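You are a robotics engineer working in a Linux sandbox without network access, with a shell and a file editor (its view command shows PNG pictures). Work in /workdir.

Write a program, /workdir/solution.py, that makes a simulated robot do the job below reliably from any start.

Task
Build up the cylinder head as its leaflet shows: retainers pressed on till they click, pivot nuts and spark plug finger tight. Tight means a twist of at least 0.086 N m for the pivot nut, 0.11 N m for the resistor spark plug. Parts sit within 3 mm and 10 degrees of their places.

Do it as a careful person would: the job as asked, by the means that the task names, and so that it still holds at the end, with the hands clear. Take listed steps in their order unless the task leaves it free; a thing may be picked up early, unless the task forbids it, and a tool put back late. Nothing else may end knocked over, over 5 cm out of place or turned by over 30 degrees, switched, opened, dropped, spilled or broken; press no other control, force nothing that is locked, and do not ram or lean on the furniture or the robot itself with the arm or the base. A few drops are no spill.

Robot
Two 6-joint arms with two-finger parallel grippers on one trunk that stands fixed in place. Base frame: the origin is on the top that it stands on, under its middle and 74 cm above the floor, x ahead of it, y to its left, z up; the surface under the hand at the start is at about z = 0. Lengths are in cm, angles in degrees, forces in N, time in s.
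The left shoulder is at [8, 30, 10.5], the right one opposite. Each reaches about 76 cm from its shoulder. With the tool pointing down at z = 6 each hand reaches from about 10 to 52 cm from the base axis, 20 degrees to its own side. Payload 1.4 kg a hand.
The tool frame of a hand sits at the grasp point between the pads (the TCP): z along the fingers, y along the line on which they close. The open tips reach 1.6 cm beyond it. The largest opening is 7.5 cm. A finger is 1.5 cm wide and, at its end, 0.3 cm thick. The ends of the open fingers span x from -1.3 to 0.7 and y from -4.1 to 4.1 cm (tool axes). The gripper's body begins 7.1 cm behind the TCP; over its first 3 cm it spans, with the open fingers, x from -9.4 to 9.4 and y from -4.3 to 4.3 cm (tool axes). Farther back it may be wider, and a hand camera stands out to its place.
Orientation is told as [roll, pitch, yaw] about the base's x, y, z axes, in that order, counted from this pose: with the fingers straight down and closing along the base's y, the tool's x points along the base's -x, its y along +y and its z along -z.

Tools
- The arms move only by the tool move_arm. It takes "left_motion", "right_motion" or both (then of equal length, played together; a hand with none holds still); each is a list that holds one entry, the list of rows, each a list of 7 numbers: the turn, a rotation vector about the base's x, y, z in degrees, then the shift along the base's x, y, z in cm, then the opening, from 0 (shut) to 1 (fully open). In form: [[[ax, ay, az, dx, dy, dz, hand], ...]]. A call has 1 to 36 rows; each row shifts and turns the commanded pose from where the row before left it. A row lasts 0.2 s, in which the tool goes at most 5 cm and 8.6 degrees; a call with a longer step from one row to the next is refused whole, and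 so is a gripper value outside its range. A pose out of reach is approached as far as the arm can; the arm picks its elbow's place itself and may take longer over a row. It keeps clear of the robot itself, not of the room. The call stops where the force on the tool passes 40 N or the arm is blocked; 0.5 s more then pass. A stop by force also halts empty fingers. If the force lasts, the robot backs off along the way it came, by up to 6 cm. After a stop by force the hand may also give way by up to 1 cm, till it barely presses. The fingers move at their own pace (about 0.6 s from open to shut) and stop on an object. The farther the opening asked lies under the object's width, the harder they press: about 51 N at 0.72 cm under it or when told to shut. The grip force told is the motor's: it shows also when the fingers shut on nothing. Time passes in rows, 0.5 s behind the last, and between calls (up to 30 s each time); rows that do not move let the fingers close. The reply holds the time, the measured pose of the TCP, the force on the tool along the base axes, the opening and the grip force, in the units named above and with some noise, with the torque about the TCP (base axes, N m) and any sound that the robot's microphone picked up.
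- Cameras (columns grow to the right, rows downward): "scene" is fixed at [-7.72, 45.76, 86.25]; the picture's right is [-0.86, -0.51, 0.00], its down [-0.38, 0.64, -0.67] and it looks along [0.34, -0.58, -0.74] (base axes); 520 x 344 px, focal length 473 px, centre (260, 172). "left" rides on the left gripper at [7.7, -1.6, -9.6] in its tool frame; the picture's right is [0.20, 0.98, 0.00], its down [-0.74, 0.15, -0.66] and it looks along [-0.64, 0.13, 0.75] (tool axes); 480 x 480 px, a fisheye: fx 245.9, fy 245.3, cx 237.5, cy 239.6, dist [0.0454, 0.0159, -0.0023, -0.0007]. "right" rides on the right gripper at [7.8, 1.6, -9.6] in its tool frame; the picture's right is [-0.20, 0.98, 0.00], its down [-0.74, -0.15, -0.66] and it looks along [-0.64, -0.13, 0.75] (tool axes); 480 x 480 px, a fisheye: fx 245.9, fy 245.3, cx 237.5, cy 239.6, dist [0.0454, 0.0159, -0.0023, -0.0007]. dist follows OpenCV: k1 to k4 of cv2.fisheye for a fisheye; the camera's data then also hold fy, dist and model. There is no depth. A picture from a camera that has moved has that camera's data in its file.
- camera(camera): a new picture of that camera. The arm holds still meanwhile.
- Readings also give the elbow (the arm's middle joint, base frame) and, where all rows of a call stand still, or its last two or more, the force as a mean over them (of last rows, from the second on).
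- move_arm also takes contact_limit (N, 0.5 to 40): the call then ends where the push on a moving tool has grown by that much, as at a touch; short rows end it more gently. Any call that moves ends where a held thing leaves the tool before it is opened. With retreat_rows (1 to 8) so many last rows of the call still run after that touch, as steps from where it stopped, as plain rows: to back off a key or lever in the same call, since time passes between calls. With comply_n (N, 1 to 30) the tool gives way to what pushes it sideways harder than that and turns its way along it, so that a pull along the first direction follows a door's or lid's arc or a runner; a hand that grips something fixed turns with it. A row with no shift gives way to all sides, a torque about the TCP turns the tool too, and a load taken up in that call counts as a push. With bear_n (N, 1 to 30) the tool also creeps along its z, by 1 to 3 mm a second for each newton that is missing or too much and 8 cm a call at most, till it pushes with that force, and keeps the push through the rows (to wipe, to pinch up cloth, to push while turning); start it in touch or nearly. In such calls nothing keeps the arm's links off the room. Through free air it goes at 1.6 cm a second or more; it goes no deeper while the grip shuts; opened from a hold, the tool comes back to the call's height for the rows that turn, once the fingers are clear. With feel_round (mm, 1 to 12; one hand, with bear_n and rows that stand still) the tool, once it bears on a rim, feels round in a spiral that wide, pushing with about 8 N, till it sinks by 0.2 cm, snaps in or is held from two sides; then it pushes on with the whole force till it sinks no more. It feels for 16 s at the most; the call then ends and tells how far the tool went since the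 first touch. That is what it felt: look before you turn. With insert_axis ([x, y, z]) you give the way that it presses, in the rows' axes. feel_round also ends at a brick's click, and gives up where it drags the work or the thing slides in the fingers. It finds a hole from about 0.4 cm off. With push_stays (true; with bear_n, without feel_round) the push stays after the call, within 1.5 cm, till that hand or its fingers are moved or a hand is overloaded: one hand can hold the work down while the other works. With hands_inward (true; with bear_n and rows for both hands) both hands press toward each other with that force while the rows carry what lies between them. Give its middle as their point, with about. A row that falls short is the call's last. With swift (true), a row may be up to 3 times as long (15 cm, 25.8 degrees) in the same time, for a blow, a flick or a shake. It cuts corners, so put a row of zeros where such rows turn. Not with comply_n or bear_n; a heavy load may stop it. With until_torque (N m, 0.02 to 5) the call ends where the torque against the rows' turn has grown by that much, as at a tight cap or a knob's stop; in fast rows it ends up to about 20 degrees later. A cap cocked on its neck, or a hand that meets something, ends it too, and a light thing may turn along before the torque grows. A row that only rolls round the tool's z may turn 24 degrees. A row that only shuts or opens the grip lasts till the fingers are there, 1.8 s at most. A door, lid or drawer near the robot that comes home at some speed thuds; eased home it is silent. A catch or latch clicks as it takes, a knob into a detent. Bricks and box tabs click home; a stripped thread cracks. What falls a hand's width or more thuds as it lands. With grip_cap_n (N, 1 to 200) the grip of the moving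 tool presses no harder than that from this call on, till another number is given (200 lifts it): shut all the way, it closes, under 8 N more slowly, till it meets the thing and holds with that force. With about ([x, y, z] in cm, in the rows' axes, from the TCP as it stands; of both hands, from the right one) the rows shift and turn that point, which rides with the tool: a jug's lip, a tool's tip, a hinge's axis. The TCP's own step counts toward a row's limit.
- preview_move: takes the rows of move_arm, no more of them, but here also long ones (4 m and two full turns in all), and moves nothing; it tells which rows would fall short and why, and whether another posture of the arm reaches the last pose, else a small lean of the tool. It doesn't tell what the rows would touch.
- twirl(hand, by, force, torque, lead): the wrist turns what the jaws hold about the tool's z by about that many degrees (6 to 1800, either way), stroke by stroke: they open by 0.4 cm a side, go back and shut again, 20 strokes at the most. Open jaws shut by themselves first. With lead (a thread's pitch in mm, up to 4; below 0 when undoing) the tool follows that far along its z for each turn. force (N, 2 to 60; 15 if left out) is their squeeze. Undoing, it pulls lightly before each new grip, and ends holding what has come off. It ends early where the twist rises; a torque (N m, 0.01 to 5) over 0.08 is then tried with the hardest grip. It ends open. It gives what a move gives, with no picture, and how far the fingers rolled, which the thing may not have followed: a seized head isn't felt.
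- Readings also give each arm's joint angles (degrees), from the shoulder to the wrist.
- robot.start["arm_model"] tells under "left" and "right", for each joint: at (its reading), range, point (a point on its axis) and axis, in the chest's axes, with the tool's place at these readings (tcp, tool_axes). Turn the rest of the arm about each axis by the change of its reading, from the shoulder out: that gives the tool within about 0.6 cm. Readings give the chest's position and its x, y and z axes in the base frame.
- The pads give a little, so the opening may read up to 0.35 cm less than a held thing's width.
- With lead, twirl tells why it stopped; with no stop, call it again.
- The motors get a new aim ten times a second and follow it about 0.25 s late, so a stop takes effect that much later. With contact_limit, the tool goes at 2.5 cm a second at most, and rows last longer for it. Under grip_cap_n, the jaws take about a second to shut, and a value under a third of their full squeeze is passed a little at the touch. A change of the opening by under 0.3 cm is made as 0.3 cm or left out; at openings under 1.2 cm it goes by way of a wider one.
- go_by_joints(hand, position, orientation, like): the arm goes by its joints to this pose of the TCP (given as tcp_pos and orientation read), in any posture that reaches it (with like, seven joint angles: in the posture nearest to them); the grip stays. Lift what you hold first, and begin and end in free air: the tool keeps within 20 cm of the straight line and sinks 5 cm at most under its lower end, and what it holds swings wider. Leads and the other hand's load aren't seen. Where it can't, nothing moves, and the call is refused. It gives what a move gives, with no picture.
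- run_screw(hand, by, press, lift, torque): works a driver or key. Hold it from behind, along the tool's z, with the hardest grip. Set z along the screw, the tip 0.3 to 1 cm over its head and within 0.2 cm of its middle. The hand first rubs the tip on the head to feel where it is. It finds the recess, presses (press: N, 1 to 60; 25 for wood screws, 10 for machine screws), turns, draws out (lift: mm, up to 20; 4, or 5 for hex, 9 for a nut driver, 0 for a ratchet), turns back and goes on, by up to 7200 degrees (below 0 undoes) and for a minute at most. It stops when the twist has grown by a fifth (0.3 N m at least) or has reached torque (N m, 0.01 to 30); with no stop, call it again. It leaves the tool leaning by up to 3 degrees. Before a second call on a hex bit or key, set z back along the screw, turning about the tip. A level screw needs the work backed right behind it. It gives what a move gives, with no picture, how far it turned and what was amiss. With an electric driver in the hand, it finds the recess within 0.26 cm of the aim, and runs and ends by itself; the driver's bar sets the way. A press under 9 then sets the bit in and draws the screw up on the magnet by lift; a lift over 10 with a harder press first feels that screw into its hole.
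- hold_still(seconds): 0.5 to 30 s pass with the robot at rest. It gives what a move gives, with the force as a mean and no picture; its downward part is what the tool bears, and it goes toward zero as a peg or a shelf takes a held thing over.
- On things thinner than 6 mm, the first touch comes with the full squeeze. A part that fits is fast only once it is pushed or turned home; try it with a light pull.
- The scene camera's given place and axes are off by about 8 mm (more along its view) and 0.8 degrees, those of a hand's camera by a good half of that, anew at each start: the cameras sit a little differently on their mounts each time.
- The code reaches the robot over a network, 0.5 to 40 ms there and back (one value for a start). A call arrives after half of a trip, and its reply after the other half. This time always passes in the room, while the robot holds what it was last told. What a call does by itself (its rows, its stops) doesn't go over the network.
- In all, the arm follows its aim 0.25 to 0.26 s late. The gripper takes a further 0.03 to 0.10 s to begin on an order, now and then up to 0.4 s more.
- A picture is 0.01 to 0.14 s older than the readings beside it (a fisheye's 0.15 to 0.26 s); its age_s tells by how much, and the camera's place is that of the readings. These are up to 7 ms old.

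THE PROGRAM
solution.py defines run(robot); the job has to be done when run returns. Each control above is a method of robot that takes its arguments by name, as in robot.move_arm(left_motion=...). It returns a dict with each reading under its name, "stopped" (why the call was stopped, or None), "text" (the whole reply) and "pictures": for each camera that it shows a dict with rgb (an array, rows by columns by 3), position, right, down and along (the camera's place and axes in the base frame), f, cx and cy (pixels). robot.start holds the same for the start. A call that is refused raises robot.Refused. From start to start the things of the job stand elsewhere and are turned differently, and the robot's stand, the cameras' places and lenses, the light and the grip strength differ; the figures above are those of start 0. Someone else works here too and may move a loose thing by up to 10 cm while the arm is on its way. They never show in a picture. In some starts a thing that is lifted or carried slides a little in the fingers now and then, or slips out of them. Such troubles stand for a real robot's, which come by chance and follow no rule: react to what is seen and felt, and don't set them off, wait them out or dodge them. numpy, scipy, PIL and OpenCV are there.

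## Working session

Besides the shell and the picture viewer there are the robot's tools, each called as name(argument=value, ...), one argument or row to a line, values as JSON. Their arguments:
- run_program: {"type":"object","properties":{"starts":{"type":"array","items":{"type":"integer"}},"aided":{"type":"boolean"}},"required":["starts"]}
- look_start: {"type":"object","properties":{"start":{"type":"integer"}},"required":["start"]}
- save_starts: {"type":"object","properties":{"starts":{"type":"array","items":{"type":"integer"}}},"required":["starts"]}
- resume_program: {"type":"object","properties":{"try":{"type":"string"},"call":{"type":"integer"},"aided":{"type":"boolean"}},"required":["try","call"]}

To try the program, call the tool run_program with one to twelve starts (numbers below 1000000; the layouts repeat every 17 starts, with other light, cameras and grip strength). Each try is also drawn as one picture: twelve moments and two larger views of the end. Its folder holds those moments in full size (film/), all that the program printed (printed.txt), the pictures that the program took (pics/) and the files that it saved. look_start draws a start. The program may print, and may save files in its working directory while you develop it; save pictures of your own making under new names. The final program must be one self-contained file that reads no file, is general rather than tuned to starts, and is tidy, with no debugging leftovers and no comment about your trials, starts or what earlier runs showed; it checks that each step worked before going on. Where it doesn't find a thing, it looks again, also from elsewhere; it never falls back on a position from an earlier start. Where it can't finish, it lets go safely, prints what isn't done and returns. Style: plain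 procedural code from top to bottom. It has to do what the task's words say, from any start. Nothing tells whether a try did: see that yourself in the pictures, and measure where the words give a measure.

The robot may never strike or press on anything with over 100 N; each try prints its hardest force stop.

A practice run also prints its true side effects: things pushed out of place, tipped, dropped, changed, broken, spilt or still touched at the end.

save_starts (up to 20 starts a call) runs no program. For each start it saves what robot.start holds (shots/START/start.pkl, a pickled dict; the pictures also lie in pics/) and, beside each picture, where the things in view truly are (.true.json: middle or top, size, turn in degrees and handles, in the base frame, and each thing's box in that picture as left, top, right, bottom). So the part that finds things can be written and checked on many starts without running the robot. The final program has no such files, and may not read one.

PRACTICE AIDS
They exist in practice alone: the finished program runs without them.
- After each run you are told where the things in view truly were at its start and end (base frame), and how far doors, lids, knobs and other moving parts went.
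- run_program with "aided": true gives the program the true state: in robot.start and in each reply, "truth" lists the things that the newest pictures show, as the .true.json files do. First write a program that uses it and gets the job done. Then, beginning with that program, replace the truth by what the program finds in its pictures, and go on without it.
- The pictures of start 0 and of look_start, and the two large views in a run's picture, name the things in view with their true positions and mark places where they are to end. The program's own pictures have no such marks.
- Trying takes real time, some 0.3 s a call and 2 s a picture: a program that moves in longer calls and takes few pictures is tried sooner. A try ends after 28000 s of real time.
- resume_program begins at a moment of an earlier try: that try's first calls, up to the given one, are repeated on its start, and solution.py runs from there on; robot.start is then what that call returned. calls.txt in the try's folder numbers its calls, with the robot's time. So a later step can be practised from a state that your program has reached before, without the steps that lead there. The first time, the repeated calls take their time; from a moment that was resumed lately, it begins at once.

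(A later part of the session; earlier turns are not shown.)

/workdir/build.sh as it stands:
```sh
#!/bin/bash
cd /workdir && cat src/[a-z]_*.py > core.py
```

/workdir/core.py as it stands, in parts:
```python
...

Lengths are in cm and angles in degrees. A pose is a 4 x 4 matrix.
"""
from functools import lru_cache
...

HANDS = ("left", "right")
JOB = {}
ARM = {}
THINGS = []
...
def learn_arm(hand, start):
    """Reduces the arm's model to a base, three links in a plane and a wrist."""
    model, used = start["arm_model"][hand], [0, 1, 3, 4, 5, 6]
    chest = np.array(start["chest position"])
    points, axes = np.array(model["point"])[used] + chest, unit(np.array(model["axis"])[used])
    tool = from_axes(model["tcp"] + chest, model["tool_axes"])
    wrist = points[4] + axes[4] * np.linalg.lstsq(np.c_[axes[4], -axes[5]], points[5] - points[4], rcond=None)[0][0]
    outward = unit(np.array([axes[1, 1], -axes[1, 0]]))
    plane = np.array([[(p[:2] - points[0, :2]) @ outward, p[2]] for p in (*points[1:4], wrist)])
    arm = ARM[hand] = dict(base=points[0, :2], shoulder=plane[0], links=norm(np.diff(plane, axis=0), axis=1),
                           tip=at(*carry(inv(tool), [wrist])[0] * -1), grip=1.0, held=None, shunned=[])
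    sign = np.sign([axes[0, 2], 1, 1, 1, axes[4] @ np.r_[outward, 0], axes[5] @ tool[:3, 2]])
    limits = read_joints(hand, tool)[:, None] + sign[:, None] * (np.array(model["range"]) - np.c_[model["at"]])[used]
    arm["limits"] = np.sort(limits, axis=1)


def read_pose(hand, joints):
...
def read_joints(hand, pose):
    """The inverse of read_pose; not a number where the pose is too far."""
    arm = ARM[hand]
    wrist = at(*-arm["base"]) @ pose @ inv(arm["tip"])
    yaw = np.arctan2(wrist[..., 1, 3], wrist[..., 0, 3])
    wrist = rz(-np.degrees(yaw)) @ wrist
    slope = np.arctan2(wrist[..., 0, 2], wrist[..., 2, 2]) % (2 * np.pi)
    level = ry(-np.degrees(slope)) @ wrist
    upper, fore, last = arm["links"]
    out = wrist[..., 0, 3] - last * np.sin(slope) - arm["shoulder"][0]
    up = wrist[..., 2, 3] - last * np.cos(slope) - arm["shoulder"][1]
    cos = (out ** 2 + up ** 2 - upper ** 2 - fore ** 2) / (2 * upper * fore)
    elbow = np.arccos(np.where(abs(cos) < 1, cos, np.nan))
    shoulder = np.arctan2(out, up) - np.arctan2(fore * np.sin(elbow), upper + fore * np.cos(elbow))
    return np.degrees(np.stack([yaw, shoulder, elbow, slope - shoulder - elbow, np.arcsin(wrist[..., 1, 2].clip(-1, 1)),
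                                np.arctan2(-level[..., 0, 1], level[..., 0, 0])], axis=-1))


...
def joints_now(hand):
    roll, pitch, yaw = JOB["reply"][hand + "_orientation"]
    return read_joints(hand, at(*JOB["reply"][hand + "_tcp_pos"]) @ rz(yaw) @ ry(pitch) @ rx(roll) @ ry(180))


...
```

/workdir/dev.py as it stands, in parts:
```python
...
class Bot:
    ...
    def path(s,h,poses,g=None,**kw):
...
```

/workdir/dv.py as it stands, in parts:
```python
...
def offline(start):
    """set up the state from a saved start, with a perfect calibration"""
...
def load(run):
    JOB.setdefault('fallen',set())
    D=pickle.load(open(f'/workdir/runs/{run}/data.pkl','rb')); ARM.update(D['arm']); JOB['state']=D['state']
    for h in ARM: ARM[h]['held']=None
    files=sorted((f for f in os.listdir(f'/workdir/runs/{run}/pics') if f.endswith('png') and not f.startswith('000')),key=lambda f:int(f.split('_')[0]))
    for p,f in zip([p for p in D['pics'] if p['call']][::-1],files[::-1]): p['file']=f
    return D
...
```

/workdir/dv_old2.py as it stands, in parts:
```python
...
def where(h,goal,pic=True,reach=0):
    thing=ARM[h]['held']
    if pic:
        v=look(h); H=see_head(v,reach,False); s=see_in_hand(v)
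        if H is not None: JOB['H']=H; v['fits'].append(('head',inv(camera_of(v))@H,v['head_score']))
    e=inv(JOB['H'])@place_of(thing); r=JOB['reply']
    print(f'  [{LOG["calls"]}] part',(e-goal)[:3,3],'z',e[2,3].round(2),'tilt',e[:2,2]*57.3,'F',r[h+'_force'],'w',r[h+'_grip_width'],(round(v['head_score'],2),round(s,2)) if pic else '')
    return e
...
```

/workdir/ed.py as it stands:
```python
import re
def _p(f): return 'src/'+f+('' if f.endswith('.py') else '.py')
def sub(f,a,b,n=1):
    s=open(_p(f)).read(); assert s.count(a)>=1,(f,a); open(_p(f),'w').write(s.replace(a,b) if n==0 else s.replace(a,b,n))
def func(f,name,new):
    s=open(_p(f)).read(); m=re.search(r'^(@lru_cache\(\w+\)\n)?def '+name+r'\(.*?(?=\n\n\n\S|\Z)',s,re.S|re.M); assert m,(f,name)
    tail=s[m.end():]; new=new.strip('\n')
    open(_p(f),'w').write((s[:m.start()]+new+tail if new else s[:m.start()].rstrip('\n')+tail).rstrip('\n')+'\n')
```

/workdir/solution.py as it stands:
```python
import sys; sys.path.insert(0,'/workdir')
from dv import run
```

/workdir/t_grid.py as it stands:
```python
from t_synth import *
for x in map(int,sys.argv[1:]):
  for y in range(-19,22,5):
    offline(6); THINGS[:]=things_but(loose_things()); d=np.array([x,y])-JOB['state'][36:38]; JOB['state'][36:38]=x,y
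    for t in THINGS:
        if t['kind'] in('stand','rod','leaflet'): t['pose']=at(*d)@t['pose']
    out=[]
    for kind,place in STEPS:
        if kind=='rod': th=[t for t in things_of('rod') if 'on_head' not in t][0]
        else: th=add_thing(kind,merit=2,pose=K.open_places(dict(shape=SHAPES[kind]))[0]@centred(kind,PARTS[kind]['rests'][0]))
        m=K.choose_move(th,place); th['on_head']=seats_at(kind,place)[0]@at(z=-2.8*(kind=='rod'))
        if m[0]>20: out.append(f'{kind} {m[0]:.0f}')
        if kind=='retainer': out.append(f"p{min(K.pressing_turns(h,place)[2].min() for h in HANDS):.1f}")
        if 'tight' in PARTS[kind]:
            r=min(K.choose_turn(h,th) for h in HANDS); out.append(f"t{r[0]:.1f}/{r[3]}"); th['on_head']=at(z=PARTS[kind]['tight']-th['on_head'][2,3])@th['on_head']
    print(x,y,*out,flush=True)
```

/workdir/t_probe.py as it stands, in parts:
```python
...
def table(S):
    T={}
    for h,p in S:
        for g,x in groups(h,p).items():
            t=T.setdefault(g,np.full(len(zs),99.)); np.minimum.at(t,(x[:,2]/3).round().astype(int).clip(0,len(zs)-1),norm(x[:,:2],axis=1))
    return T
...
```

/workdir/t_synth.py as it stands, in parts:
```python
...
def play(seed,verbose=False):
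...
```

```bash
cd /workdir && sed -i "s/        m=K.choose_move(th,place);/        th['width']=PARTS[kind]['grips'][0][2]; m=K.choose_move(th,place);/" t_grid.py; export OMP_NUM_THREADS=1; (timeout 570 python3 t_grid.py 27 37 > sy1.txt 2>&1 & timeout 570 python3 t_grid.py 32 42 22 > sy2.txt 2>&1; wait); cat sy1.txt sy2.txt
```

```text
27 -19 p0.9 p0.8 t1.9/120 t1.7/120 t2.9/60
27 -14 p0.9 p0.8 t1.7/120 t1.7/120 t1.3/120
27 -9 p0.8 p0.8 t1.7/120 t1.7/120 t0.9/120
27 -4 p0.8 p0.8 t1.7/120 t1.7/120 t1.0/120
27 1 p0.8 p0.8 t1.7/120 t1.7/120 t1.5/120
27 6 p0.8 p0.8 t1.7/120 t1.7/120 t0.9/120
27 11 p0.8 p0.8 t1.7/120 t1.7/120 t1.0/120
27 16 p0.8 p0.8 t1.7/120 t1.8/120 t1.5/120
27 21 p0.9 p0.9 t1.8/120 t1.7/120 t3.1/60
37 -19 p0.8 p0.8 t1.8/120 t1.8/120 t0.8/120
37 -14 p0.8 p0.8 t1.9/120 t2.0/120 t0.8/120
37 -9 p0.8 p0.8 t2.1/120 t2.0/120 t1.1/120
37 -4 p0.8 p0.8 t2.0/120 t2.3/120 t1.1/120
37 1 p0.9 p0.8 t2.3/120 t2.1/120 t1.2/120
37 6 p0.9 p0.8 t2.0/120 t2.0/120 t1.0/120
37 11 p0.9 p0.8 t2.0/120 t2.0/120 t0.9/120
37 16 p0.9 p0.8 t1.9/120 t1.7/120 t0.8/120
37 21 p0.8 p0.9 t1.7/120 t1.8/120 t0.7/120
32 -19 p0.9 p0.8 t1.5/120 t1.7/120 t1.0/120
32 -14 p0.8 p0.8 t1.7/120 t1.7/120 t1.1/120
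32 -9 p0.8 p0.8 t1.7/120 t1.8/120 t0.9/120
32 -4 p0.8 p0.8 t1.8/120 t1.9/120 t1.0/120
32 1 p0.8 p0.8 t2.0/120 t1.9/120 t1.0/120
32 6 p0.8 p0.8 t1.9/120 t1.7/120 t1.0/120
32 11 p0.8 p0.8 t1.7/120 t1.7/120 t1.0/120
32 16 p0.8 p0.8 t1.7/120 t1.8/120 t1.0/120
32 21 p0.9 p0.9 t1.7/120 t1.6/120 t1.2/120
42 -19 p0.8 p0.8 t2.2/120 t2.1/120 t0.7/120
42 -14 p0.8 p0.8 t2.1/120 t2.1/120 t0.9/120
42 -9 p0.9 p0.8 t2.1/120 t2.5/120 t1.0/120
42 -4 p0.9 p0.9 t2.7/120 t2.8/120 t1.3/120
42 1 p0.9 p0.9 t2.8/120 t2.8/120 t1.5/120
42 6 p0.9 p0.9 t2.8/120 t2.4/120 t1.3/120
42 11 p0.9 p0.8 t2.3/120 t2.0/120 t0.9/120
42 16 p0.8 p0.9 t2.0/120 t2.2/120 t0.9/120
42 21 p0.8 p0.9 t2.2/120 t2.0/120 t0.7/120
22 -19 p1.0 p0.8 t3.5/60 t2.0/120 t4.1/60
22 -14 p0.9 p0.8 t2.0/120 t1.7/120 t1.6/120
22 -9 p0.8 p0.8 t1.7/120 t1.6/120 t0.9/120
22 -4 p0.8 p0.8 t1.7/120 t1.8/120 t2.6/60
22 1 p0.8 p0.8 t1.8/120 t1.7/120 t2.8/60
22 6 p0.8 p0.8 t1.7/120 t1.6/120 t1.0/120
22 11 p0.8 p0.8 t1.5/120 t1.8/120 t1.2/120
22 16 p0.8 p0.9 t1.9/120 t2.1/120 t3.1/60
22 21 p0.9 p1.1 t3.4/60 t3.5/60 tinf/60
```

```bash
cd /workdir && cat t_slips.py | head -30; for r in 037 038 043 046 045 041 040; do n=$(ls -d runs/${r}_* 2>/dev/null| wc -l); echo "$r runs $n"; grep -h "left the tool" runs/${r}_*/log.txt 2>/dev/null | grep -v screw | sed -E 's/^\[[0-9]+\] +! move_arm //; s/stopped in //; s/\((left|right) hand\): the held thing left the tool//' | cut -c1-70 | tr -d "[]'" | tr '\n' ';'; echo; done
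```

```text
import glob,re,sys
for f in sorted(glob.glob('runs/03[0-9]_*/log.txt')):
    L=open(f).read().split('\n'); step=None; out=[]
    for i,l in enumerate(L):
        if l.startswith('==='): step=l.split()[3]
        if 'left the tool' in l:
            where=re.search(r'move_arm (\S+)',l); nxt=None
            for m in L[i+2:i+60]:
                if m.startswith('      '+str(step)) or ('see_on_table' in m and 'False' in m):
                    t=re.findall(r' t(\d+) z\[(\S+),',m)
                    if t and float(t[0][1])<3 and (int(t[0][0]) not in (0,1) or nxt is None): nxt=t[0][0]
                if 'choose_move' in m and nxt: break
            out.append(f"{step}:{where[1].split('/')[-2][:6] if where and '/' in where[1] else where and where[1]}:{nxt}")
    done='NOT' if any(l.startswith('Not done') for l in L) else 'ok'
    if out: print(f[5:-8],done,*out)
037 runs 12
pick/rise row 5 ; the commanded pose is now the measured one;insert/travel row 7 ; the commanded pose is now the measured one;insert/travel row 6 ; the commanded pose is now the measured one;insert/travel row 5 ; the commanded pose is now the measured one;pick/rise row 5 ; the commanded pose is now the measured one;insert/travel row 4 ; the commanded pose is now the measured one;set_down/travel row 19 ; the commanded pose is now the measured one;insert/travel heard: thud, row 9 ; the commanded pose is now the m;
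038 runs 12
pick/rise row 5 ; the commanded pose is now the measured one;make_room/empty_hand/set_down/travel row 16 ; the commanded pose is ;insert row 5 ; the commanded pose is now the measured one;insert/travel row 9 ; the commanded pose is now the measured one;
043 runs 12
set_down/travel row 5 ; the commanded pose is now the measured one;
046 runs 12
pick row 2 ; the commanded pose is now the measured one;insert/travel row 1 ; the commanded pose is now the measured one;pick/rise row 5 ; the commanded pose is now the measured one;pick/rise row 5 ; the commanded pose is now the measured one;set_down/travel row 8 ; the commanded pose is now the measured one;pick/rise row 5 ; the commanded pose is now the measured one;
045 runs 12
pick/rise row 5 ; the commanded pose is now the measured one;pick/rise row 5 ; the commanded pose is now the measured one;travel heard: thud, row 6 ; the commanded pose is now the measured;travel row 11 ; the commanded pose is now the measured one;make_room/pick/reach_for/feel_table row 8 ; the commanded pose is no;make_room/pick row 1 ; the commanded pose is now the measured one;make_room/pick/reach_for/feel_table row 8 ; the commanded pose is no;set_down/travel heard: thud, row 10 ; the commanded pose is now th;travel heard: thud, row 10 ; the commanded pose is now the measure;make_room/pick/rise row 3 ; the commanded pose is now the measured o;make_room/pick/reach_for/feel_table row 7 ; the commanded pose is no;make_room/pick/reach_for/feel_table row 8 ; the commanded pose is no;make_room/pick/reach_for/feel_table row 3 ; the commanded pose is no;
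041 runs 8
travel heard: thud, row 8 ; the commanded pose is now the measured;empty_hand/set_down row 8 ; the commanded pose is now the measured o;travel row 5 ; the commanded pose is now the measured one;make_room/empty_hand/set_down/travel heard: thud, row 12 ; the com;make_room/pick/reach_for/feel_table row 4 ; the commanded pose is no;empty_hand/set_down/travel row 17 ; the commanded pose is now the me;empty_hand/set_down/travel row 12 ; the commanded pose is now the me;
040 runs 6
travel row 20 ; the commanded pose is now the measured one;pick/rise row 5 ; the commanded pose is now the measured one;travel heard: thud, row 17 ; the commanded pose is now the measure;pick/reach_for/feel_table row 7 ; the commanded pose is now the meas;travel row 8 ; the commanded pose is now the measured one;travel row 21 ; the commanded pose is now the measured one;
```

```bash
cd /workdir && grep -l Traceback runs/0[34]*/log.txt; grep -h -A30 Traceback runs/04*/log.txt | grep -E "Error" | sort | uniq -c; grep -n '#' core.py | grep -v -- '-----' | cut -c1-160
```

```text
runs/034_start37/log.txt
runs/039_start69/log.txt
runs/039_start70/log.txt
runs/039_start72/log.txt
runs/039_start73/log.txt
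runs/039_start74/log.txt
runs/039_start75/log.txt
377:# rests: how a part lies on the table, and how else it may lie after a fall. grips: where the pads meet it, the lines
378:# on which they may close, the width and how far the pads' point lies beyond the tool's; the first grip is the one to
379:# fit it with. gates: the heights at which it may catch on its way down. seat: the height at which it is let go.
380:# shows: the share of its edges by which it is known to be there. twist: the torque at which it counts as tight.
381:# plain: by how much its usual rest is favoured in a picture merely for showing few lines.
709:STIFFNESS = np.array([1.4, 1.4, 1.4, 0.17, 0.17, 0.17])  # N m a degree
```

```bash
cd /workdir && OMP_NUM_THREADS=1 python3 - <<'E'
from dv import *
import glob
offline(0); print(ARM['left']['limits'])
lo=[]
for d in sorted(glob.glob('runs/04[356]_*')):
    D=pickle.load(open(d+'/data.pkl','rb')); m=99;mm=99
    for h in HANDS: ARM[h].update({k:v for k,v in D['arm'][h].items() if k in('base','shoulder','links','tip','limits')})
    for c,n,st,r,cmd in D['replies'][::3]:
        if 'left_tcp_pos' in r:
            JOB['reply']=r
            for h in HANDS: m=min(m,np.nan_to_num(joints_now(h)[2],nan=-99))
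    lo.append(round(float(m),1))
print(lo)
E
```

```text
[[-172.99  148.01]
 [ -88.02  117.98]
 [ -11.73  161.27]
 [ -74.25  101.75]
 [ -88.     88.  ]
 [-118.    118.  ]]
[32.6, 36.1, 51.2, 28.5, 14.0, 35.4, 11.5, 34.7, 21.9, 16.0, 30.2, 23.9, 5.5, 25.5, 13.6, 18.9, 16.3, 6.5, 21.0, 20.0, 12.6, 7.2, 28.6, 8.1, 29.1, 19.5, 34.2, 29.3, 40.5, 27.9, 35.2, 10.5, 17.3, 23.4, 32.0, 15.6]
```

```bash
cd /workdir && python3 - <<'E'
from ed import *
sub('a_base','''    arm["limits"] = np.sort(limits, axis=1)
''','''    arm["limits"] = np.sort(limits, axis=1)
    arm["limits"][2, 0] = LEAST_BEND
''')
sub('a_base','np.arccos(np.where(abs(cos) < 1, cos, np.nan))','np.arccos(np.where(abs(cos) < 1.02, cos.clip(-1, 1), np.nan))')
sub('a_base','''HANDS = ("left", "right")
''','''HANDS = ("left", "right")
LEAST_BEND = 3  # of an elbow
''')
sub('a_base','''Lengths are in cm and angles in degrees. A pose is a 4 x 4 matrix.
''','''The hand cameras find the head, calibrate both arms on it and survey the table. Each part is then fetched, turned
over or handed across by way of the table where need be, lowered onto its place while the other hand watches,
pressed or screwed home, and checked.

Lengths are in cm and angles in degrees. A pose is a 4 x 4 matrix.
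''')
E
./build.sh; export OMP_NUM_THREADS=1; cat > t_all.py <<'E'
from t_synth import *
import t_synth
for s in range(*map(int,sys.argv[1:])):
    t_synth.layout=lambda s: offline(s); play(s)
E
(python3 t_all.py 0 9 > sy1.txt 2>&1 & python3 t_all.py 9 17 > sy2.txt 2>&1; wait); cat sy1.txt sy2.txt | cut -c1-200
```

```text
0 [32. -4.] []
1 [37. 16.] []
2 [37.  6.] []
3 [27. -9.] []
4 [37. -4.] []
5 [37. -4.] []
6 [37.  6.] []
7 [37. 16.] []
8 [37. -4.] []
9 [37. -4.] []
10 [37.  6.] []
11 [32.  1.] []
12 [ 37.   -14.05] []
13 [27.  6.] []
Traceback (most recent call last):
  File "/workdir/t_all.py", line 4, in <module>
    t_synth.layout=lambda s: offline(s); play(s)
                                         ~~~~^^^
  File "/workdir/t_synth.py", line 26, in play
    c,h,g,pose,th=min(((*K.choose_move(t,place),t) for t in spare),key=lambda p:p[0])
                  ~~~^^^^^^^^^^^^^^^^^^^^^^^^^^^^^^^^^^^^^^^^^^^^^^^^^^^^^^^^^^^^^^^^
ValueError: min() iterable argument is empty
```

```bash
cd /workdir && OMP_NUM_THREADS=1 python3 t_all.py 15 17; cp core.py solution.py; cp -r src src_047; grep -n "open(\|import " solution.py
```

```text
15 [37. 16.] []
16 [37.  1.] []
9:from functools import lru_cache
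10:from itertools import product
12:import cv2
13:import numpy as np
14:from numpy.linalg import inv, norm
15:from scipy.spatial import ConvexHull, cKDTree
16:from scipy.spatial.transform import Rotation
```

run_program(
  starts=[127,128,129,130,131,132,133,134,135,136,137,138],
)

```text
start 127: the program ran to its end; ended at 2015 s after 1034 calls; force stops 0; side effects: none; picture: runs/047_start127/film.png
truly, at the start (base frame, cm): push rod guide middle [41.2, 9.5, 0.8], turned 171.0 degrees; valve spring middle [46.8, 18.7, 1.5], turned -127.0 degrees; push rod middle [41.1, -19.7, 6.1], turned -90.0 degrees; rocker arm middle [23.3, 6.8, 0.9], turned -97.0 degrees; valve spring middle [45.0, -12.8, 1.5], turned 14.0 degrees; push rod middle [41.1, -24.1, 6.1], turned -90.0 degrees; rocker arm middle [47.3, -4.0, 0.9], turned -53.0 degrees; spring retainer middle [37.1, 19.2, 0.5], turned 98.0 degrees; pivot nut middle [33.7, -15.5, 0.8], turned 24.0 degrees; spring retainer middle [29.7, 12.7, 0.5], turned -24.0 degrees; pivot nut middle [20.0, -15.6, 0.8], turned -122.0 degrees; resistor spark plug middle [37.0, 7.4, 0.9], turned -98.0 degrees; cylinder head leaflet middle [64.4, -8.2, 13.3], turned -85.0 degrees
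truly, at the end (base frame, cm): push rod guide middle [38.1, -4.1, 9.3], turned -90.0 degrees; valve spring middle [34.6, -1.9, 10.0], turned -129.0 degrees; push rod middle [39.0, -2.0, 6.7], turned -76.0 degrees; rocker arm middle [36.9, -6.1, 13.0], turned -90.0 degrees; valve spring middle [34.5, -6.1, 10.0], turned -15.0 degrees; push rod middle [39.1, -6.2, 6.7], turned -75.0 degrees; rocker arm middle [36.9, -1.9, 13.0], turned -90.0 degrees; spring retainer middle [34.5, -1.9, 11.6], turned 97.0 degrees; pivot nut middle [37.0, -1.9, 14.0], turned 76.0 degrees; spring retainer middle [34.5, -6.1, 11.6], turned -68.0 degrees; pivot nut middle [37.0, -6.1, 14.0], turned 60.0 degrees; resistor spark plug middle [29.8, -4.0, 11.0], turned -168.0 degrees

start 128: the program ran to its end; ended at 2199 s after 1140 calls; force stops 0; side effects: none; picture: runs/047_start128/film.png
truly, at the start (base frame, cm): push rod guide middle [10.5, -3.5, 0.8], turned -152.0 degrees; valve spring middle [45.0, -13.5, 1.5], turned -8.0 degrees; push rod middle [41.1, -19.7, 6.1], turned -90.0 degrees; rocker arm middle [21.1, -14.5, 0.9], turned -145.0 degrees; valve spring middle [44.8, 21.8, 1.5], turned 49.0 degrees; push rod middle [41.1, -24.1, 6.1], turned -90.0 degrees; rocker arm middle [28.4, -28.2, 0.9], turned -73.0 degrees; spring retainer middle [40.7, 9.6, 0.5], turned 180.0 degrees; pivot nut middle [28.0, -18.4, 0.8], turned 124.0 degrees; spring retainer middle [34.2, 19.8, 0.5], turned 100.0 degrees; pivot nut middle [19.5, -32.7, 0.8], turned -36.0 degrees; resistor spark plug middle [18.9, -5.5, 0.9], turned 4.0 degrees; cylinder head leaflet middle [63.8, -9.0, 13.3], turned -94.0 degrees
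truly, at the end (base frame, cm): push rod guide middle [38.0, -4.1, 9.3], turned -91.0 degrees; valve spring middle [34.6, -6.1, 10.0], turned -23.0 degrees; push rod middle [39.1, -1.9, 6.7], turned -75.0 degrees; rocker arm middle [36.9, -6.2, 13.0], turned -89.0 degrees; valve spring middle [34.5, -1.9, 10.0], turned 50.0 degrees; push rod middle [39.0, -6.2, 6.7], turned -75.0 degrees; rocker arm middle [36.8, -1.9, 13.0], turned -90.0 degrees; pivot nut middle [37.0, -6.1, 13.9], turned 96.0 degrees; spring retainer middle [34.5, -1.9, 11.6], turned 113.0 degrees; pivot nut middle [37.0, -1.9, 14.0], turned -44.0 degrees; resistor spark plug middle [29.8, -4.0, 11.0], turned 8.0 degrees

start 129: the program ran to its end; ended at 2162 s after 1081 calls; force stops 0; side effects: none; picture: runs/047_start129/film.png
truly, at the start (base frame, cm): push rod guide middle [36.4, 24.3, 0.8], turned -159.0 degrees; valve spring middle [44.8, 30.0, 1.5], turned 101.0 degrees; push rod middle [41.1, -9.7, 6.1], turned -90.0 degrees; rocker arm middle [47.6, 12.8, 0.9], turned -177.0 degrees; valve spring middle [23.7, 5.9, 1.5], turned 129.0 degrees; push rod middle [41.1, -14.1, 6.1], turned -90.0 degrees; rocker arm middle [17.1, -22.0, 0.9], turned -8.0 degrees; spring retainer middle [23.9, 36.3, 0.5], turned -45.0 degrees; pivot nut middle [22.6, 14.1, 0.8], turned -83.0 degrees; spring retainer middle [33.0, 15.6, 0.5], turned -106.0 degrees; pivot nut middle [26.5, -23.5, 0.8], turned -4.0 degrees; resistor spark plug middle [26.0, -0.9, 0.9], turned -139.0 degrees; cylinder head leaflet middle [65.7, 9.8, 13.3], turned -94.0 degrees
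truly, at the end (base frame, cm): push rod guide middle [38.0, 6.0, 9.3], turned -90.0 degrees; valve spring middle [34.5, 3.9, 10.0], turned 102.0 degrees; rocker arm middle [36.9, 3.9, 13.0], turned -90.0 degrees; valve spring middle [34.5, 8.1, 10.0], turned 131.0 degrees; rocker arm middle [36.9, 8.1, 13.0], turned -90.0 degrees; spring retainer middle [34.5, 3.9, 11.6], turned -40.0 degrees; pivot nut middle [37.0, 3.9, 14.0], turned 67.0 degrees; spring retainer middle [34.5, 8.1, 11.6], turned -38.0 degrees; pivot nut middle [37.0, 8.1, 13.9], turned 67.0 degrees; resistor spark plug middle [29.8, 6.0, 11.0], turned -135.0 degrees

start 130: the program ran to its end; ended at 2021 s after 1000 calls; force stops 0; side effects: none; picture: runs/047_start130/film.png
truly, at the start (base frame, cm): push rod guide middle [17.4, -5.2, 0.8], turned 149.0 degrees; valve spring middle [19.8, 15.7, 1.5], turned -3.0 degrees; push rod middle [36.1, -14.7, 6.1], turned -90.0 degrees; rocker arm middle [53.0, -17.0, 0.9], turned 6.0 degrees; valve spring middle [16.3, 3.6, 1.5], turned 146.0 degrees; push rod middle [36.1, -19.1, 6.1], turned -90.0 degrees; rocker arm middle [21.5, 10.1, 0.9], turned -77.0 degrees; spring retainer middle [5.1, 12.9, 0.5], turned 121.0 degrees; pivot nut middle [32.3, -15.7, 0.8], turned -168.0 degrees; spring retainer middle [38.3, 16.9, 0.5], turned 128.0 degrees; pivot nut middle [28.2, -8.6, 0.8], turned 21.0 degrees; resistor spark plug middle [40.5, 7.9, 0.9], turned 37.0 degrees; cylinder head leaflet middle [56.9, 14.0, 13.3], turned -88.0 degrees
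truly, at the end (base frame, cm): push rod guide middle [33.1, 1.0, 9.3], turned -90.0 degrees; valve spring middle [29.5, 3.1, 10.0], turned 88.0 degrees; rocker arm middle [31.9, 3.1, 13.0], turned -92.0 degrees; valve spring middle [29.5, -1.1, 10.0], turned 56.0 degrees; rocker arm middle [31.9, -1.2, 13.0], turned -90.0 degrees; spring retainer middle [29.5, 3.1, 11.6], turned 170.0 degrees; pivot nut middle [32.0, 3.1, 14.0], turned 101.0 degrees; spring retainer middle [29.5, -1.1, 11.6], turned 144.0 degrees; pivot nut middle [32.0, -1.1, 13.9], turned -177.0 degrees; resistor spark plug middle [24.8, 1.0, 11.0], turned 62.0 degrees

start 131: the program ran to its end; ended at 2026 s after 1050 calls; force stops 0; side effects: none; picture: runs/047_start131/film.png
truly, at the start (base frame, cm): push rod guide middle [19.3, 2.0, 0.8], turned -176.0 degrees; valve spring middle [46.6, 7.3, 1.5], turned 154.0 degrees; push rod middle [41.1, -29.7, 6.1], turned -90.0 degrees; rocker arm middle [33.1, -25.9, 0.9], turned -126.0 degrees; valve spring middle [19.0, -9.4, 1.5], turned 117.0 degrees; push rod middle [41.1, -34.2, 6.1], turned -89.0 degrees; rocker arm middle [33.6, -0.9, 0.9], turned -82.0 degrees; spring retainer middle [23.3, -9.5, 0.5], turned 94.0 degrees; pivot nut middle [29.1, -49.6, 0.8], turned 100.0 degrees; spring retainer middle [34.4, 8.4, 0.5], turned -4.0 degrees; pivot nut middle [28.6, -42.4, 0.8], turned 114.0 degrees; resistor spark plug middle [20.2, -39.4, 0.9], turned 68.0 degrees; cylinder head leaflet middle [59.6, -25.5, 13.3], turned -81.0 degrees
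truly, at the end (base frame, cm): push rod guide middle [38.0, -14.0, 9.3], turned -90.0 degrees; valve spring middle [34.5, -11.9, 10.0], turned 108.0 degrees; rocker arm middle [36.9, -16.2, 13.0], turned -93.0 degrees; valve spring middle [34.6, -16.1, 10.0], turned 56.0 degrees; push rod middle [39.0, -12.0, 6.7], turned -60.0 degrees; rocker arm middle [36.9, -12.0, 13.0], turned -93.0 degrees; spring retainer middle [34.5, -11.9, 11.6], turned 112.0 degrees; pivot nut middle [37.0, -11.9, 14.0], turned 91.0 degrees; spring retainer middle [34.5, -16.1, 11.6], turned -68.0 degrees; pivot nut middle [37.0, -16.1, 14.0], turned 139.0 degrees; resistor spark plug middle [29.8, -14.0, 11.0], turned 82.0 degrees

start 132: the program ran to its end; ended at 2139 s after 1042 calls; force stops 0; side effects: none; picture: runs/047_start132/film.png
truly, at the start (base frame, cm): push rod guide middle [41.5, 24.4, 0.8], turned -68.0 degrees; valve spring middle [37.4, 4.0, 1.5], turned 132.0 degrees; push rod middle [31.1, -9.7, 6.1], turned -90.0 degrees; rocker arm middle [14.6, -19.8, 0.9], turned 25.0 degrees; valve spring middle [24.7, 21.4, 1.5], turned 19.0 degrees; push rod middle [31.1, -14.1, 6.1], turned -90.0 degrees; rocker arm middle [22.2, -22.4, 0.9], turned 26.0 degrees; spring retainer middle [30.4, 22.3, 0.5], turned -118.0 degrees; spring retainer middle [-0.6, 21.2, 0.5], turned 15.0 degrees; pivot nut middle [35.8, -12.6, 0.8], turned -161.0 degrees; resistor spark plug middle [16.9, -15.6, 0.9], turned 175.0 degrees; cylinder head leaflet middle [51.1, -3.1, 13.3], turned -91.0 degrees
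truly, at the end (base frame, cm): push rod guide middle [28.0, 6.0, 9.3], turned -90.0 degrees; valve spring middle [24.5, 8.1, 10.0], turned -153.0 degrees; rocker arm middle [26.9, 8.1, 13.0], turned -93.0 degrees; valve spring middle [24.5, 3.9, 10.0], turned 2.0 degrees; rocker arm middle [26.8, 3.9, 12.9], turned -88.0 degrees; spring retainer middle [24.5, 3.9, 11.6], turned -117.0 degrees; spring retainer middle [24.5, 8.1, 11.6], turned -25.0 degrees; pivot nut middle [27.0, 3.9, 13.9], turned -163.0 degrees; resistor spark plug middle [19.8, 6.0, 11.0], turned 167.0 degrees

start 133: the program ran to its end; ended at 1894 s after 979 calls; force stops 0; side effects: none; picture: runs/047_start133/film.png
truly, at the start (base frame, cm): push rod guide middle [46.0, 21.4, 0.8], turned 88.0 degrees; valve spring middle [26.8, 8.3, 1.5], turned 77.0 degrees; push rod middle [41.1, -19.7, 6.1], turned -90.0 degrees; rocker arm middle [36.9, 11.0, 0.9], turned -173.0 degrees; valve spring middle [43.7, 7.7, 1.5], turned -20.0 degrees; push rod middle [41.1, -24.1, 6.1], turned -90.0 degrees; rocker arm middle [22.0, -14.0, 0.9], turned 47.0 degrees; spring retainer middle [26.9, 16.0, 0.5], turned 60.0 degrees; pivot nut middle [25.5, -41.6, 0.8], turned 57.0 degrees; spring retainer middle [47.3, -9.9, 0.5], turned 56.0 degrees; pivot nut middle [19.4, -26.5, 0.8], turned -5.0 degrees; resistor spark plug middle [31.6, -24.7, 0.9], turned -103.0 degrees; cylinder head leaflet middle [61.1, 7.6, 13.3], turned -87.0 degrees
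truly, at the end (base frame, cm): push rod guide middle [38.1, -4.0, 9.3], turned -91.0 degrees; valve spring middle [34.5, -6.2, 10.0], turned 15.0 degrees; push rod middle [39.0, -1.9, 6.7], turned -90.0 degrees; rocker arm middle [36.8, -2.0, 13.0], turned -89.0 degrees; valve spring middle [34.5, -2.0, 10.0], turned 10.0 degrees; push rod middle [39.1, -6.2, 6.7], turned -74.0 degrees; rocker arm middle [36.9, -6.1, 13.0], turned -90.0 degrees; spring retainer middle [34.5, -1.9, 11.6], turned 13.0 degrees; pivot nut middle [37.0, -6.1, 14.0], turned 159.0 degrees; spring retainer middle [34.5, -6.1, 11.6], turned 37.0 degrees; pivot nut middle [37.0, -1.9, 14.0], turned 75.0 degrees; resistor spark plug middle [29.8, -4.0, 11.0], turned 81.0 degrees

start 134: the program ran to its end; ended at 2050 s after 1058 calls; force stops 0; side effects: none; picture: runs/047_start134/film.png
truly, at the start (base frame, cm): push rod guide middle [47.4, 2.8, 0.8], turned -114.0 degrees; valve spring middle [26.0, 37.6, 1.5], turned 114.0 degrees; push rod middle [41.1, 0.3, 6.1], turned -90.0 degrees; rocker arm middle [38.3, -19.7, 0.9], turned -63.0 degrees; valve spring middle [29.6, 27.0, 1.5], turned 107.0 degrees; push rod middle [41.1, -4.1, 6.1], turned -90.0 degrees; rocker arm middle [35.1, 1.0, 0.9], turned 63.0 degrees; spring retainer middle [39.6, 33.3, 0.5], turned 95.0 degrees; pivot nut middle [14.6, -8.4, 0.8], turned -49.0 degrees; spring retainer middle [41.7, 26.0, 0.5], turned -94.0 degrees; pivot nut middle [18.7, 13.3, 0.8], turned -123.0 degrees; resistor spark plug middle [24.5, 10.8, 0.9], turned -155.0 degrees; cylinder head leaflet middle [65.6, 8.8, 13.3], turned -80.0 degrees
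truly, at the end (base frame, cm): push rod guide middle [38.0, 16.0, 9.3], turned -90.0 degrees; valve spring middle [34.5, 18.1, 10.0], turned 130.0 degrees; rocker arm middle [36.9, 13.8, 13.0], turned -90.0 degrees; valve spring middle [34.5, 13.9, 10.0], turned 106.0 degrees; rocker arm middle [36.9, 18.2, 13.0], turned -90.0 degrees; spring retainer middle [34.5, 13.9, 11.6], turned 79.0 degrees; pivot nut middle [37.0, 13.9, 13.9], turned -159.0 degrees; spring retainer middle [34.5, 18.1, 11.6], turned 11.0 degrees; pivot nut middle [37.0, 18.1, 14.0], turned 18.0 degrees; resistor spark plug middle [29.8, 16.0, 11.0], turned -15.0 degrees

start 135: the program ran to its end; ended at 2254 s after 1140 calls; force stops 0; side effects: none; picture: runs/047_start135/film.png
truly, at the start (base frame, cm): push rod guide middle [44.1, 26.2, 0.8], turned -78.0 degrees; valve spring middle [37.4, 10.0, 1.5], turned 28.0 degrees; push rod middle [41.1, -14.7, 6.1], turned -90.0 degrees; rocker arm middle [32.7, -19.8, 0.9], turned -93.0 degrees; valve spring middle [23.8, 16.6, 1.5], turned 40.0 degrees; push rod middle [41.1, -19.1, 6.1], turned -90.0 degrees; rocker arm middle [30.9, -40.3, 0.9], turned -129.0 degrees; spring retainer middle [49.8, 2.4, 0.5], turned 77.0 degrees; pivot nut middle [20.5, -25.6, 0.8], turned 84.0 degrees; spring retainer middle [45.3, 12.4, 0.5], turned 100.0 degrees; pivot nut middle [46.1, -6.8, 0.8], turned 151.0 degrees; resistor spark plug middle [32.5, -24.6, 0.9], turned -161.0 degrees; cylinder head leaflet middle [66.0, -4.2, 13.3], turned -98.0 degrees
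truly, at the end (base frame, cm): push rod guide middle [38.0, 1.0, 9.3], turned -90.0 degrees; valve spring middle [34.6, 3.1, 10.0], turned 40.0 degrees; push rod middle [39.0, -1.1, 6.7], turned -106.0 degrees; rocker arm middle [36.9, 3.0, 13.0], turned -90.0 degrees; valve spring middle [34.5, -1.1, 10.0], turned -35.0 degrees; push rod middle [38.9, 3.0, 6.7], turned -103.0 degrees; rocker arm middle [36.9, -1.2, 13.0], turned -90.0 degrees; spring retainer middle [34.5, 3.1, 11.6], turned 21.0 degrees; pivot nut middle [37.0, -1.1, 14.0], turned 15.0 degrees; spring retainer middle [34.5, -1.1, 11.6], turned 113.0 degrees; pivot nut middle [37.0, 3.1, 13.9], turned -25.0 degrees; resistor spark plug middle [29.8, 1.0, 11.0], turned 109.0 degrees

start 136: the program ran to its end; ended at 1928 s after 998 calls; force stops 0; side effects: none; picture: runs/047_start136/film.png
truly, at the start (base frame, cm): push rod guide middle [18.5, -20.9, 0.8], turned 128.0 degrees; valve spring middle [11.9, 1.8, 1.5], turned 93.0 degrees; push rod middle [36.1, -19.7, 6.1], turned -90.0 degrees; rocker arm middle [34.9, 7.4, 0.9], turned -61.0 degrees; valve spring middle [18.5, -4.7, 1.5], turned -126.0 degrees; push rod middle [36.1, -24.1, 6.1], turned -90.0 degrees; rocker arm middle [25.6, -28.9, 0.9], turned -12.0 degrees; spring retainer middle [43.2, -18.2, 0.5], turned 29.0 degrees; pivot nut middle [8.5, -3.3, 0.8], turned 129.0 degrees; spring retainer middle [37.0, 14.4, 0.5], turned -1.0 degrees; pivot nut middle [45.9, -27.5, 0.8], turned 19.0 degrees; resistor spark plug middle [42.7, -9.3, 0.9], turned -6.0 degrees; cylinder head leaflet middle [61.7, -1.3, 13.3], turned -89.0 degrees
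truly, at the end (base frame, cm): push rod guide middle [33.1, -4.0, 9.3], turned -91.0 degrees; valve spring middle [29.6, -1.9, 10.0], turned -14.0 degrees; rocker arm middle [31.9, -1.9, 13.0], turned -90.0 degrees; valve spring middle [29.6, -6.1, 10.0], turned -84.0 degrees; rocker arm middle [31.9, -6.1, 13.0], turned -90.0 degrees; spring retainer middle [29.5, -6.1, 11.6], turned 59.0 degrees; pivot nut middle [32.0, -6.1, 13.9], turned 36.0 degrees; spring retainer middle [29.5, -1.9, 11.6], turned 7.0 degrees; pivot nut middle [32.0, -1.9, 14.0], turned 82.0 degrees; resistor spark plug middle [24.8, -4.0, 11.0], turned -27.0 degrees

start 137: the program ran to its end; ended at 1925 s after 1018 calls; force stops 0; side effects: none; picture: runs/047_start137/film.png
truly, at the start (base frame, cm): push rod guide middle [26.9, 3.1, 0.8], turned 12.0 degrees; valve spring middle [38.3, 35.2, 1.5], turned 62.0 degrees; push rod middle [41.1, 0.3, 6.1], turned -90.0 degrees; rocker arm middle [27.1, -20.9, 0.9], turned -8.0 degrees; valve spring middle [21.6, 8.5, 1.5], turned 169.0 degrees; push rod middle [41.1, -4.1, 6.1], turned -90.0 degrees; rocker arm middle [49.3, -2.1, 0.9], turned 144.0 degrees; spring retainer middle [39.2, 30.5, 0.5], turned -66.0 degrees; pivot nut middle [46.9, -9.3, 0.8], turned 4.0 degrees; spring retainer middle [47.7, 10.2, 0.5], turned -22.0 degrees; pivot nut middle [36.6, -21.7, 0.8], turned -42.0 degrees; resistor spark plug middle [48.8, 18.3, 0.9], turned -171.0 degrees; cylinder head leaflet middle [65.0, 20.7, 13.3], turned -90.0 degrees
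truly, at the end (base frame, cm): push rod guide middle [38.1, 16.0, 9.3], turned -90.0 degrees; valve spring middle [34.5, 18.1, 10.0], turned 45.0 degrees; rocker arm middle [36.9, 13.9, 13.0], turned -90.0 degrees; valve spring middle [34.5, 13.9, 10.0], turned -132.0 degrees; rocker arm middle [36.8, 18.1, 13.0], turned -90.0 degrees; spring retainer middle [34.5, 13.9, 11.6], turned -82.0 degrees; pivot nut middle [37.0, 18.1, 13.9], turned 153.0 degrees; spring retainer middle [34.5, 18.1, 11.6], turned -40.0 degrees; pivot nut middle [37.0, 13.9, 14.0], turned -152.0 degrees; resistor spark plug middle [29.8, 16.0, 11.0], turned 122.0 degrees

start 138: the program ran to its end; ended at 2073 s after 1019 calls; force stops 0; side effects: none; picture: runs/047_start138/film.png
truly, at the start (base frame, cm): push rod guide middle [19.4, 1.0, 0.8], turned -97.0 degrees; valve spring middle [41.3, 31.9, 1.5], turned -130.0 degrees; push rod middle [41.1, -9.7, 6.1], turned -90.0 degrees; rocker arm middle [54.4, -15.9, 0.9], turned -11.0 degrees; valve spring middle [47.4, 3.1, 1.5], turned -11.0 degrees; push rod middle [41.1, -14.1, 6.1], turned -90.0 degrees; rocker arm middle [22.3, 16.6, 0.9], turned -42.0 degrees; spring retainer middle [34.7, 20.8, 0.5], turned -170.0 degrees; pivot nut middle [36.6, -4.4, 0.8], turned 9.0 degrees; spring retainer middle [41.1, 18.3, 0.5], turned 123.0 degrees; pivot nut middle [49.6, -4.2, 0.8], turned 124.0 degrees; resistor spark plug middle [24.2, -3.5, 0.9], turned 33.0 degrees; cylinder head leaflet middle [65.4, 13.9, 13.3], turned -82.0 degrees
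truly, at the end (base frame, cm): push rod guide middle [38.0, 6.0, 9.3], turned -90.0 degrees; valve spring middle [34.5, 3.9, 10.0], turned -132.0 degrees; rocker arm middle [36.9, 8.0, 13.0], turned -90.0 degrees; valve spring middle [34.4, 8.1, 10.0], turned 65.0 degrees; rocker arm middle [36.9, 3.9, 13.0], turned -91.0 degrees; spring retainer middle [34.5, 3.9, 11.6], turned -172.0 degrees; pivot nut middle [37.0, 3.9, 14.0], turned 67.0 degrees; spring retainer middle [34.5, 8.1, 11.6], turned 125.0 degrees; pivot nut middle [37.0, 8.1, 14.0], turned 2.0 degrees; resistor spark plug middle [29.8, 6.0, 11.0], turned 125.0 degrees
```

```bash
cd /workdir; ls runs/047_start132 runs/047_start132/film; for d in runs/047_*; do echo "$d printed: [$(cat $d/printed.txt 2>/dev/null | head -3)]"; done; sed -n '1,3p;900,903p' runs/047_start132/calls.txt | cut -c1-260; ls runs/047_start132/pics | tail -8
```

```text
runs/047_start132:
calls.txt
film
film.png
pics
printed.txt
solution.py

runs/047_start132/film:
00_0s.png
01_62s.png
02_127s.png
03_196s.png
04_302s.png
05_473s.png
06_766s.png
07_1000s.png
08_1238s.png
09_1452s.png
10_1789s.png
11_2139s.png
runs/047_start127 printed: []
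runs/047_start128 printed: []
runs/047_start129 printed: []
runs/047_start130 printed: []
runs/047_start131 printed: []
runs/047_start132 printed: []
runs/047_start133 printed: []
runs/047_start134 printed: []
runs/047_start135 printed: []
runs/047_start136 printed: []
runs/047_start137 printed: []
runs/047_start138 printed: []
1 0.8 s go_by_joints
2 3.2 s move_arm
3 5.7 s move_arm
900 1816.4 s move_arm
901 1818.3 s move_arm
902 1824.3 s move_arm
903 1825.5 s move_arm
984_left.json
984_left.png
991_right.json
991_right.png
993_right.json
993_right.png
998_right.json
998_right.png
```

```bash
cd /workdir && cat > t_end.py <<'E'
import sys,glob,json,os,cv2,numpy as np
H={0:(32,-4),1:(37,16),2:(37,6),3:(27,-9),4:(37,-4),5:(37,-4),6:(37,6),7:(37,16),8:(37,-4),9:(37,-4),10:(37,6),11:(32,1),12:(37,-14),13:(27,6),14:(37,-4),15:(37,16),16:(37,1)}
tiles=[]
for d in sorted(glob.glob('runs/'+sys.argv[1])):
    s=int(d.split('start')[1]); fs=sorted((f for f in glob.glob(d+'/pics/*.png') if 'scene' not in f),key=lambda f:int(os.path.basename(f).split('_')[0]))
    c=[]
    for f in fs[-int(sys.argv[2]):]:
        j=json.load(open(f[:-3]+'json')); j=j.get('camera',j) if isinstance(j.get('camera'),dict) else j
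        v=np.array([*H[s%17],11.5])-j['position']; p=np.array([v@j['right'],v@j['down'],v@j['along']]); r=np.hypot(*p[:2]); a=np.arctan2(r,p[2])
        px=240+p[:2]/r*a*246; u=v/np.linalg.norm(v)
        c.append((abs(u[1])+u[2]*.8-np.linalg.norm(v)/60-(a>.7),f,px,np.linalg.norm(v)))
    _,f,px,dist=max(c,key=lambda x:x[0]); k=dist/246*(400/15)
    im=cv2.warpAffine(cv2.imread(f),np.array([[k,0,200-k*px[0]],[0,k,170-k*px[1]]]),(400,340),flags=cv2.INTER_CUBIC)
    cv2.putText(im,f"{s} {os.path.basename(f)[:-4]}",(4,16),0,.55,(0,255,255),1); tiles.append(im)
tiles+=[tiles[0]*0]*(-len(tiles)%4)
cv2.imwrite('v/a.png',np.vstack([np.hstack(tiles[i:i+4]) for i in range(0,len(tiles),4)]))
E
rm -f v/a.png; python3 t_end.py '047_*' 30
```

```text
(no output)
```

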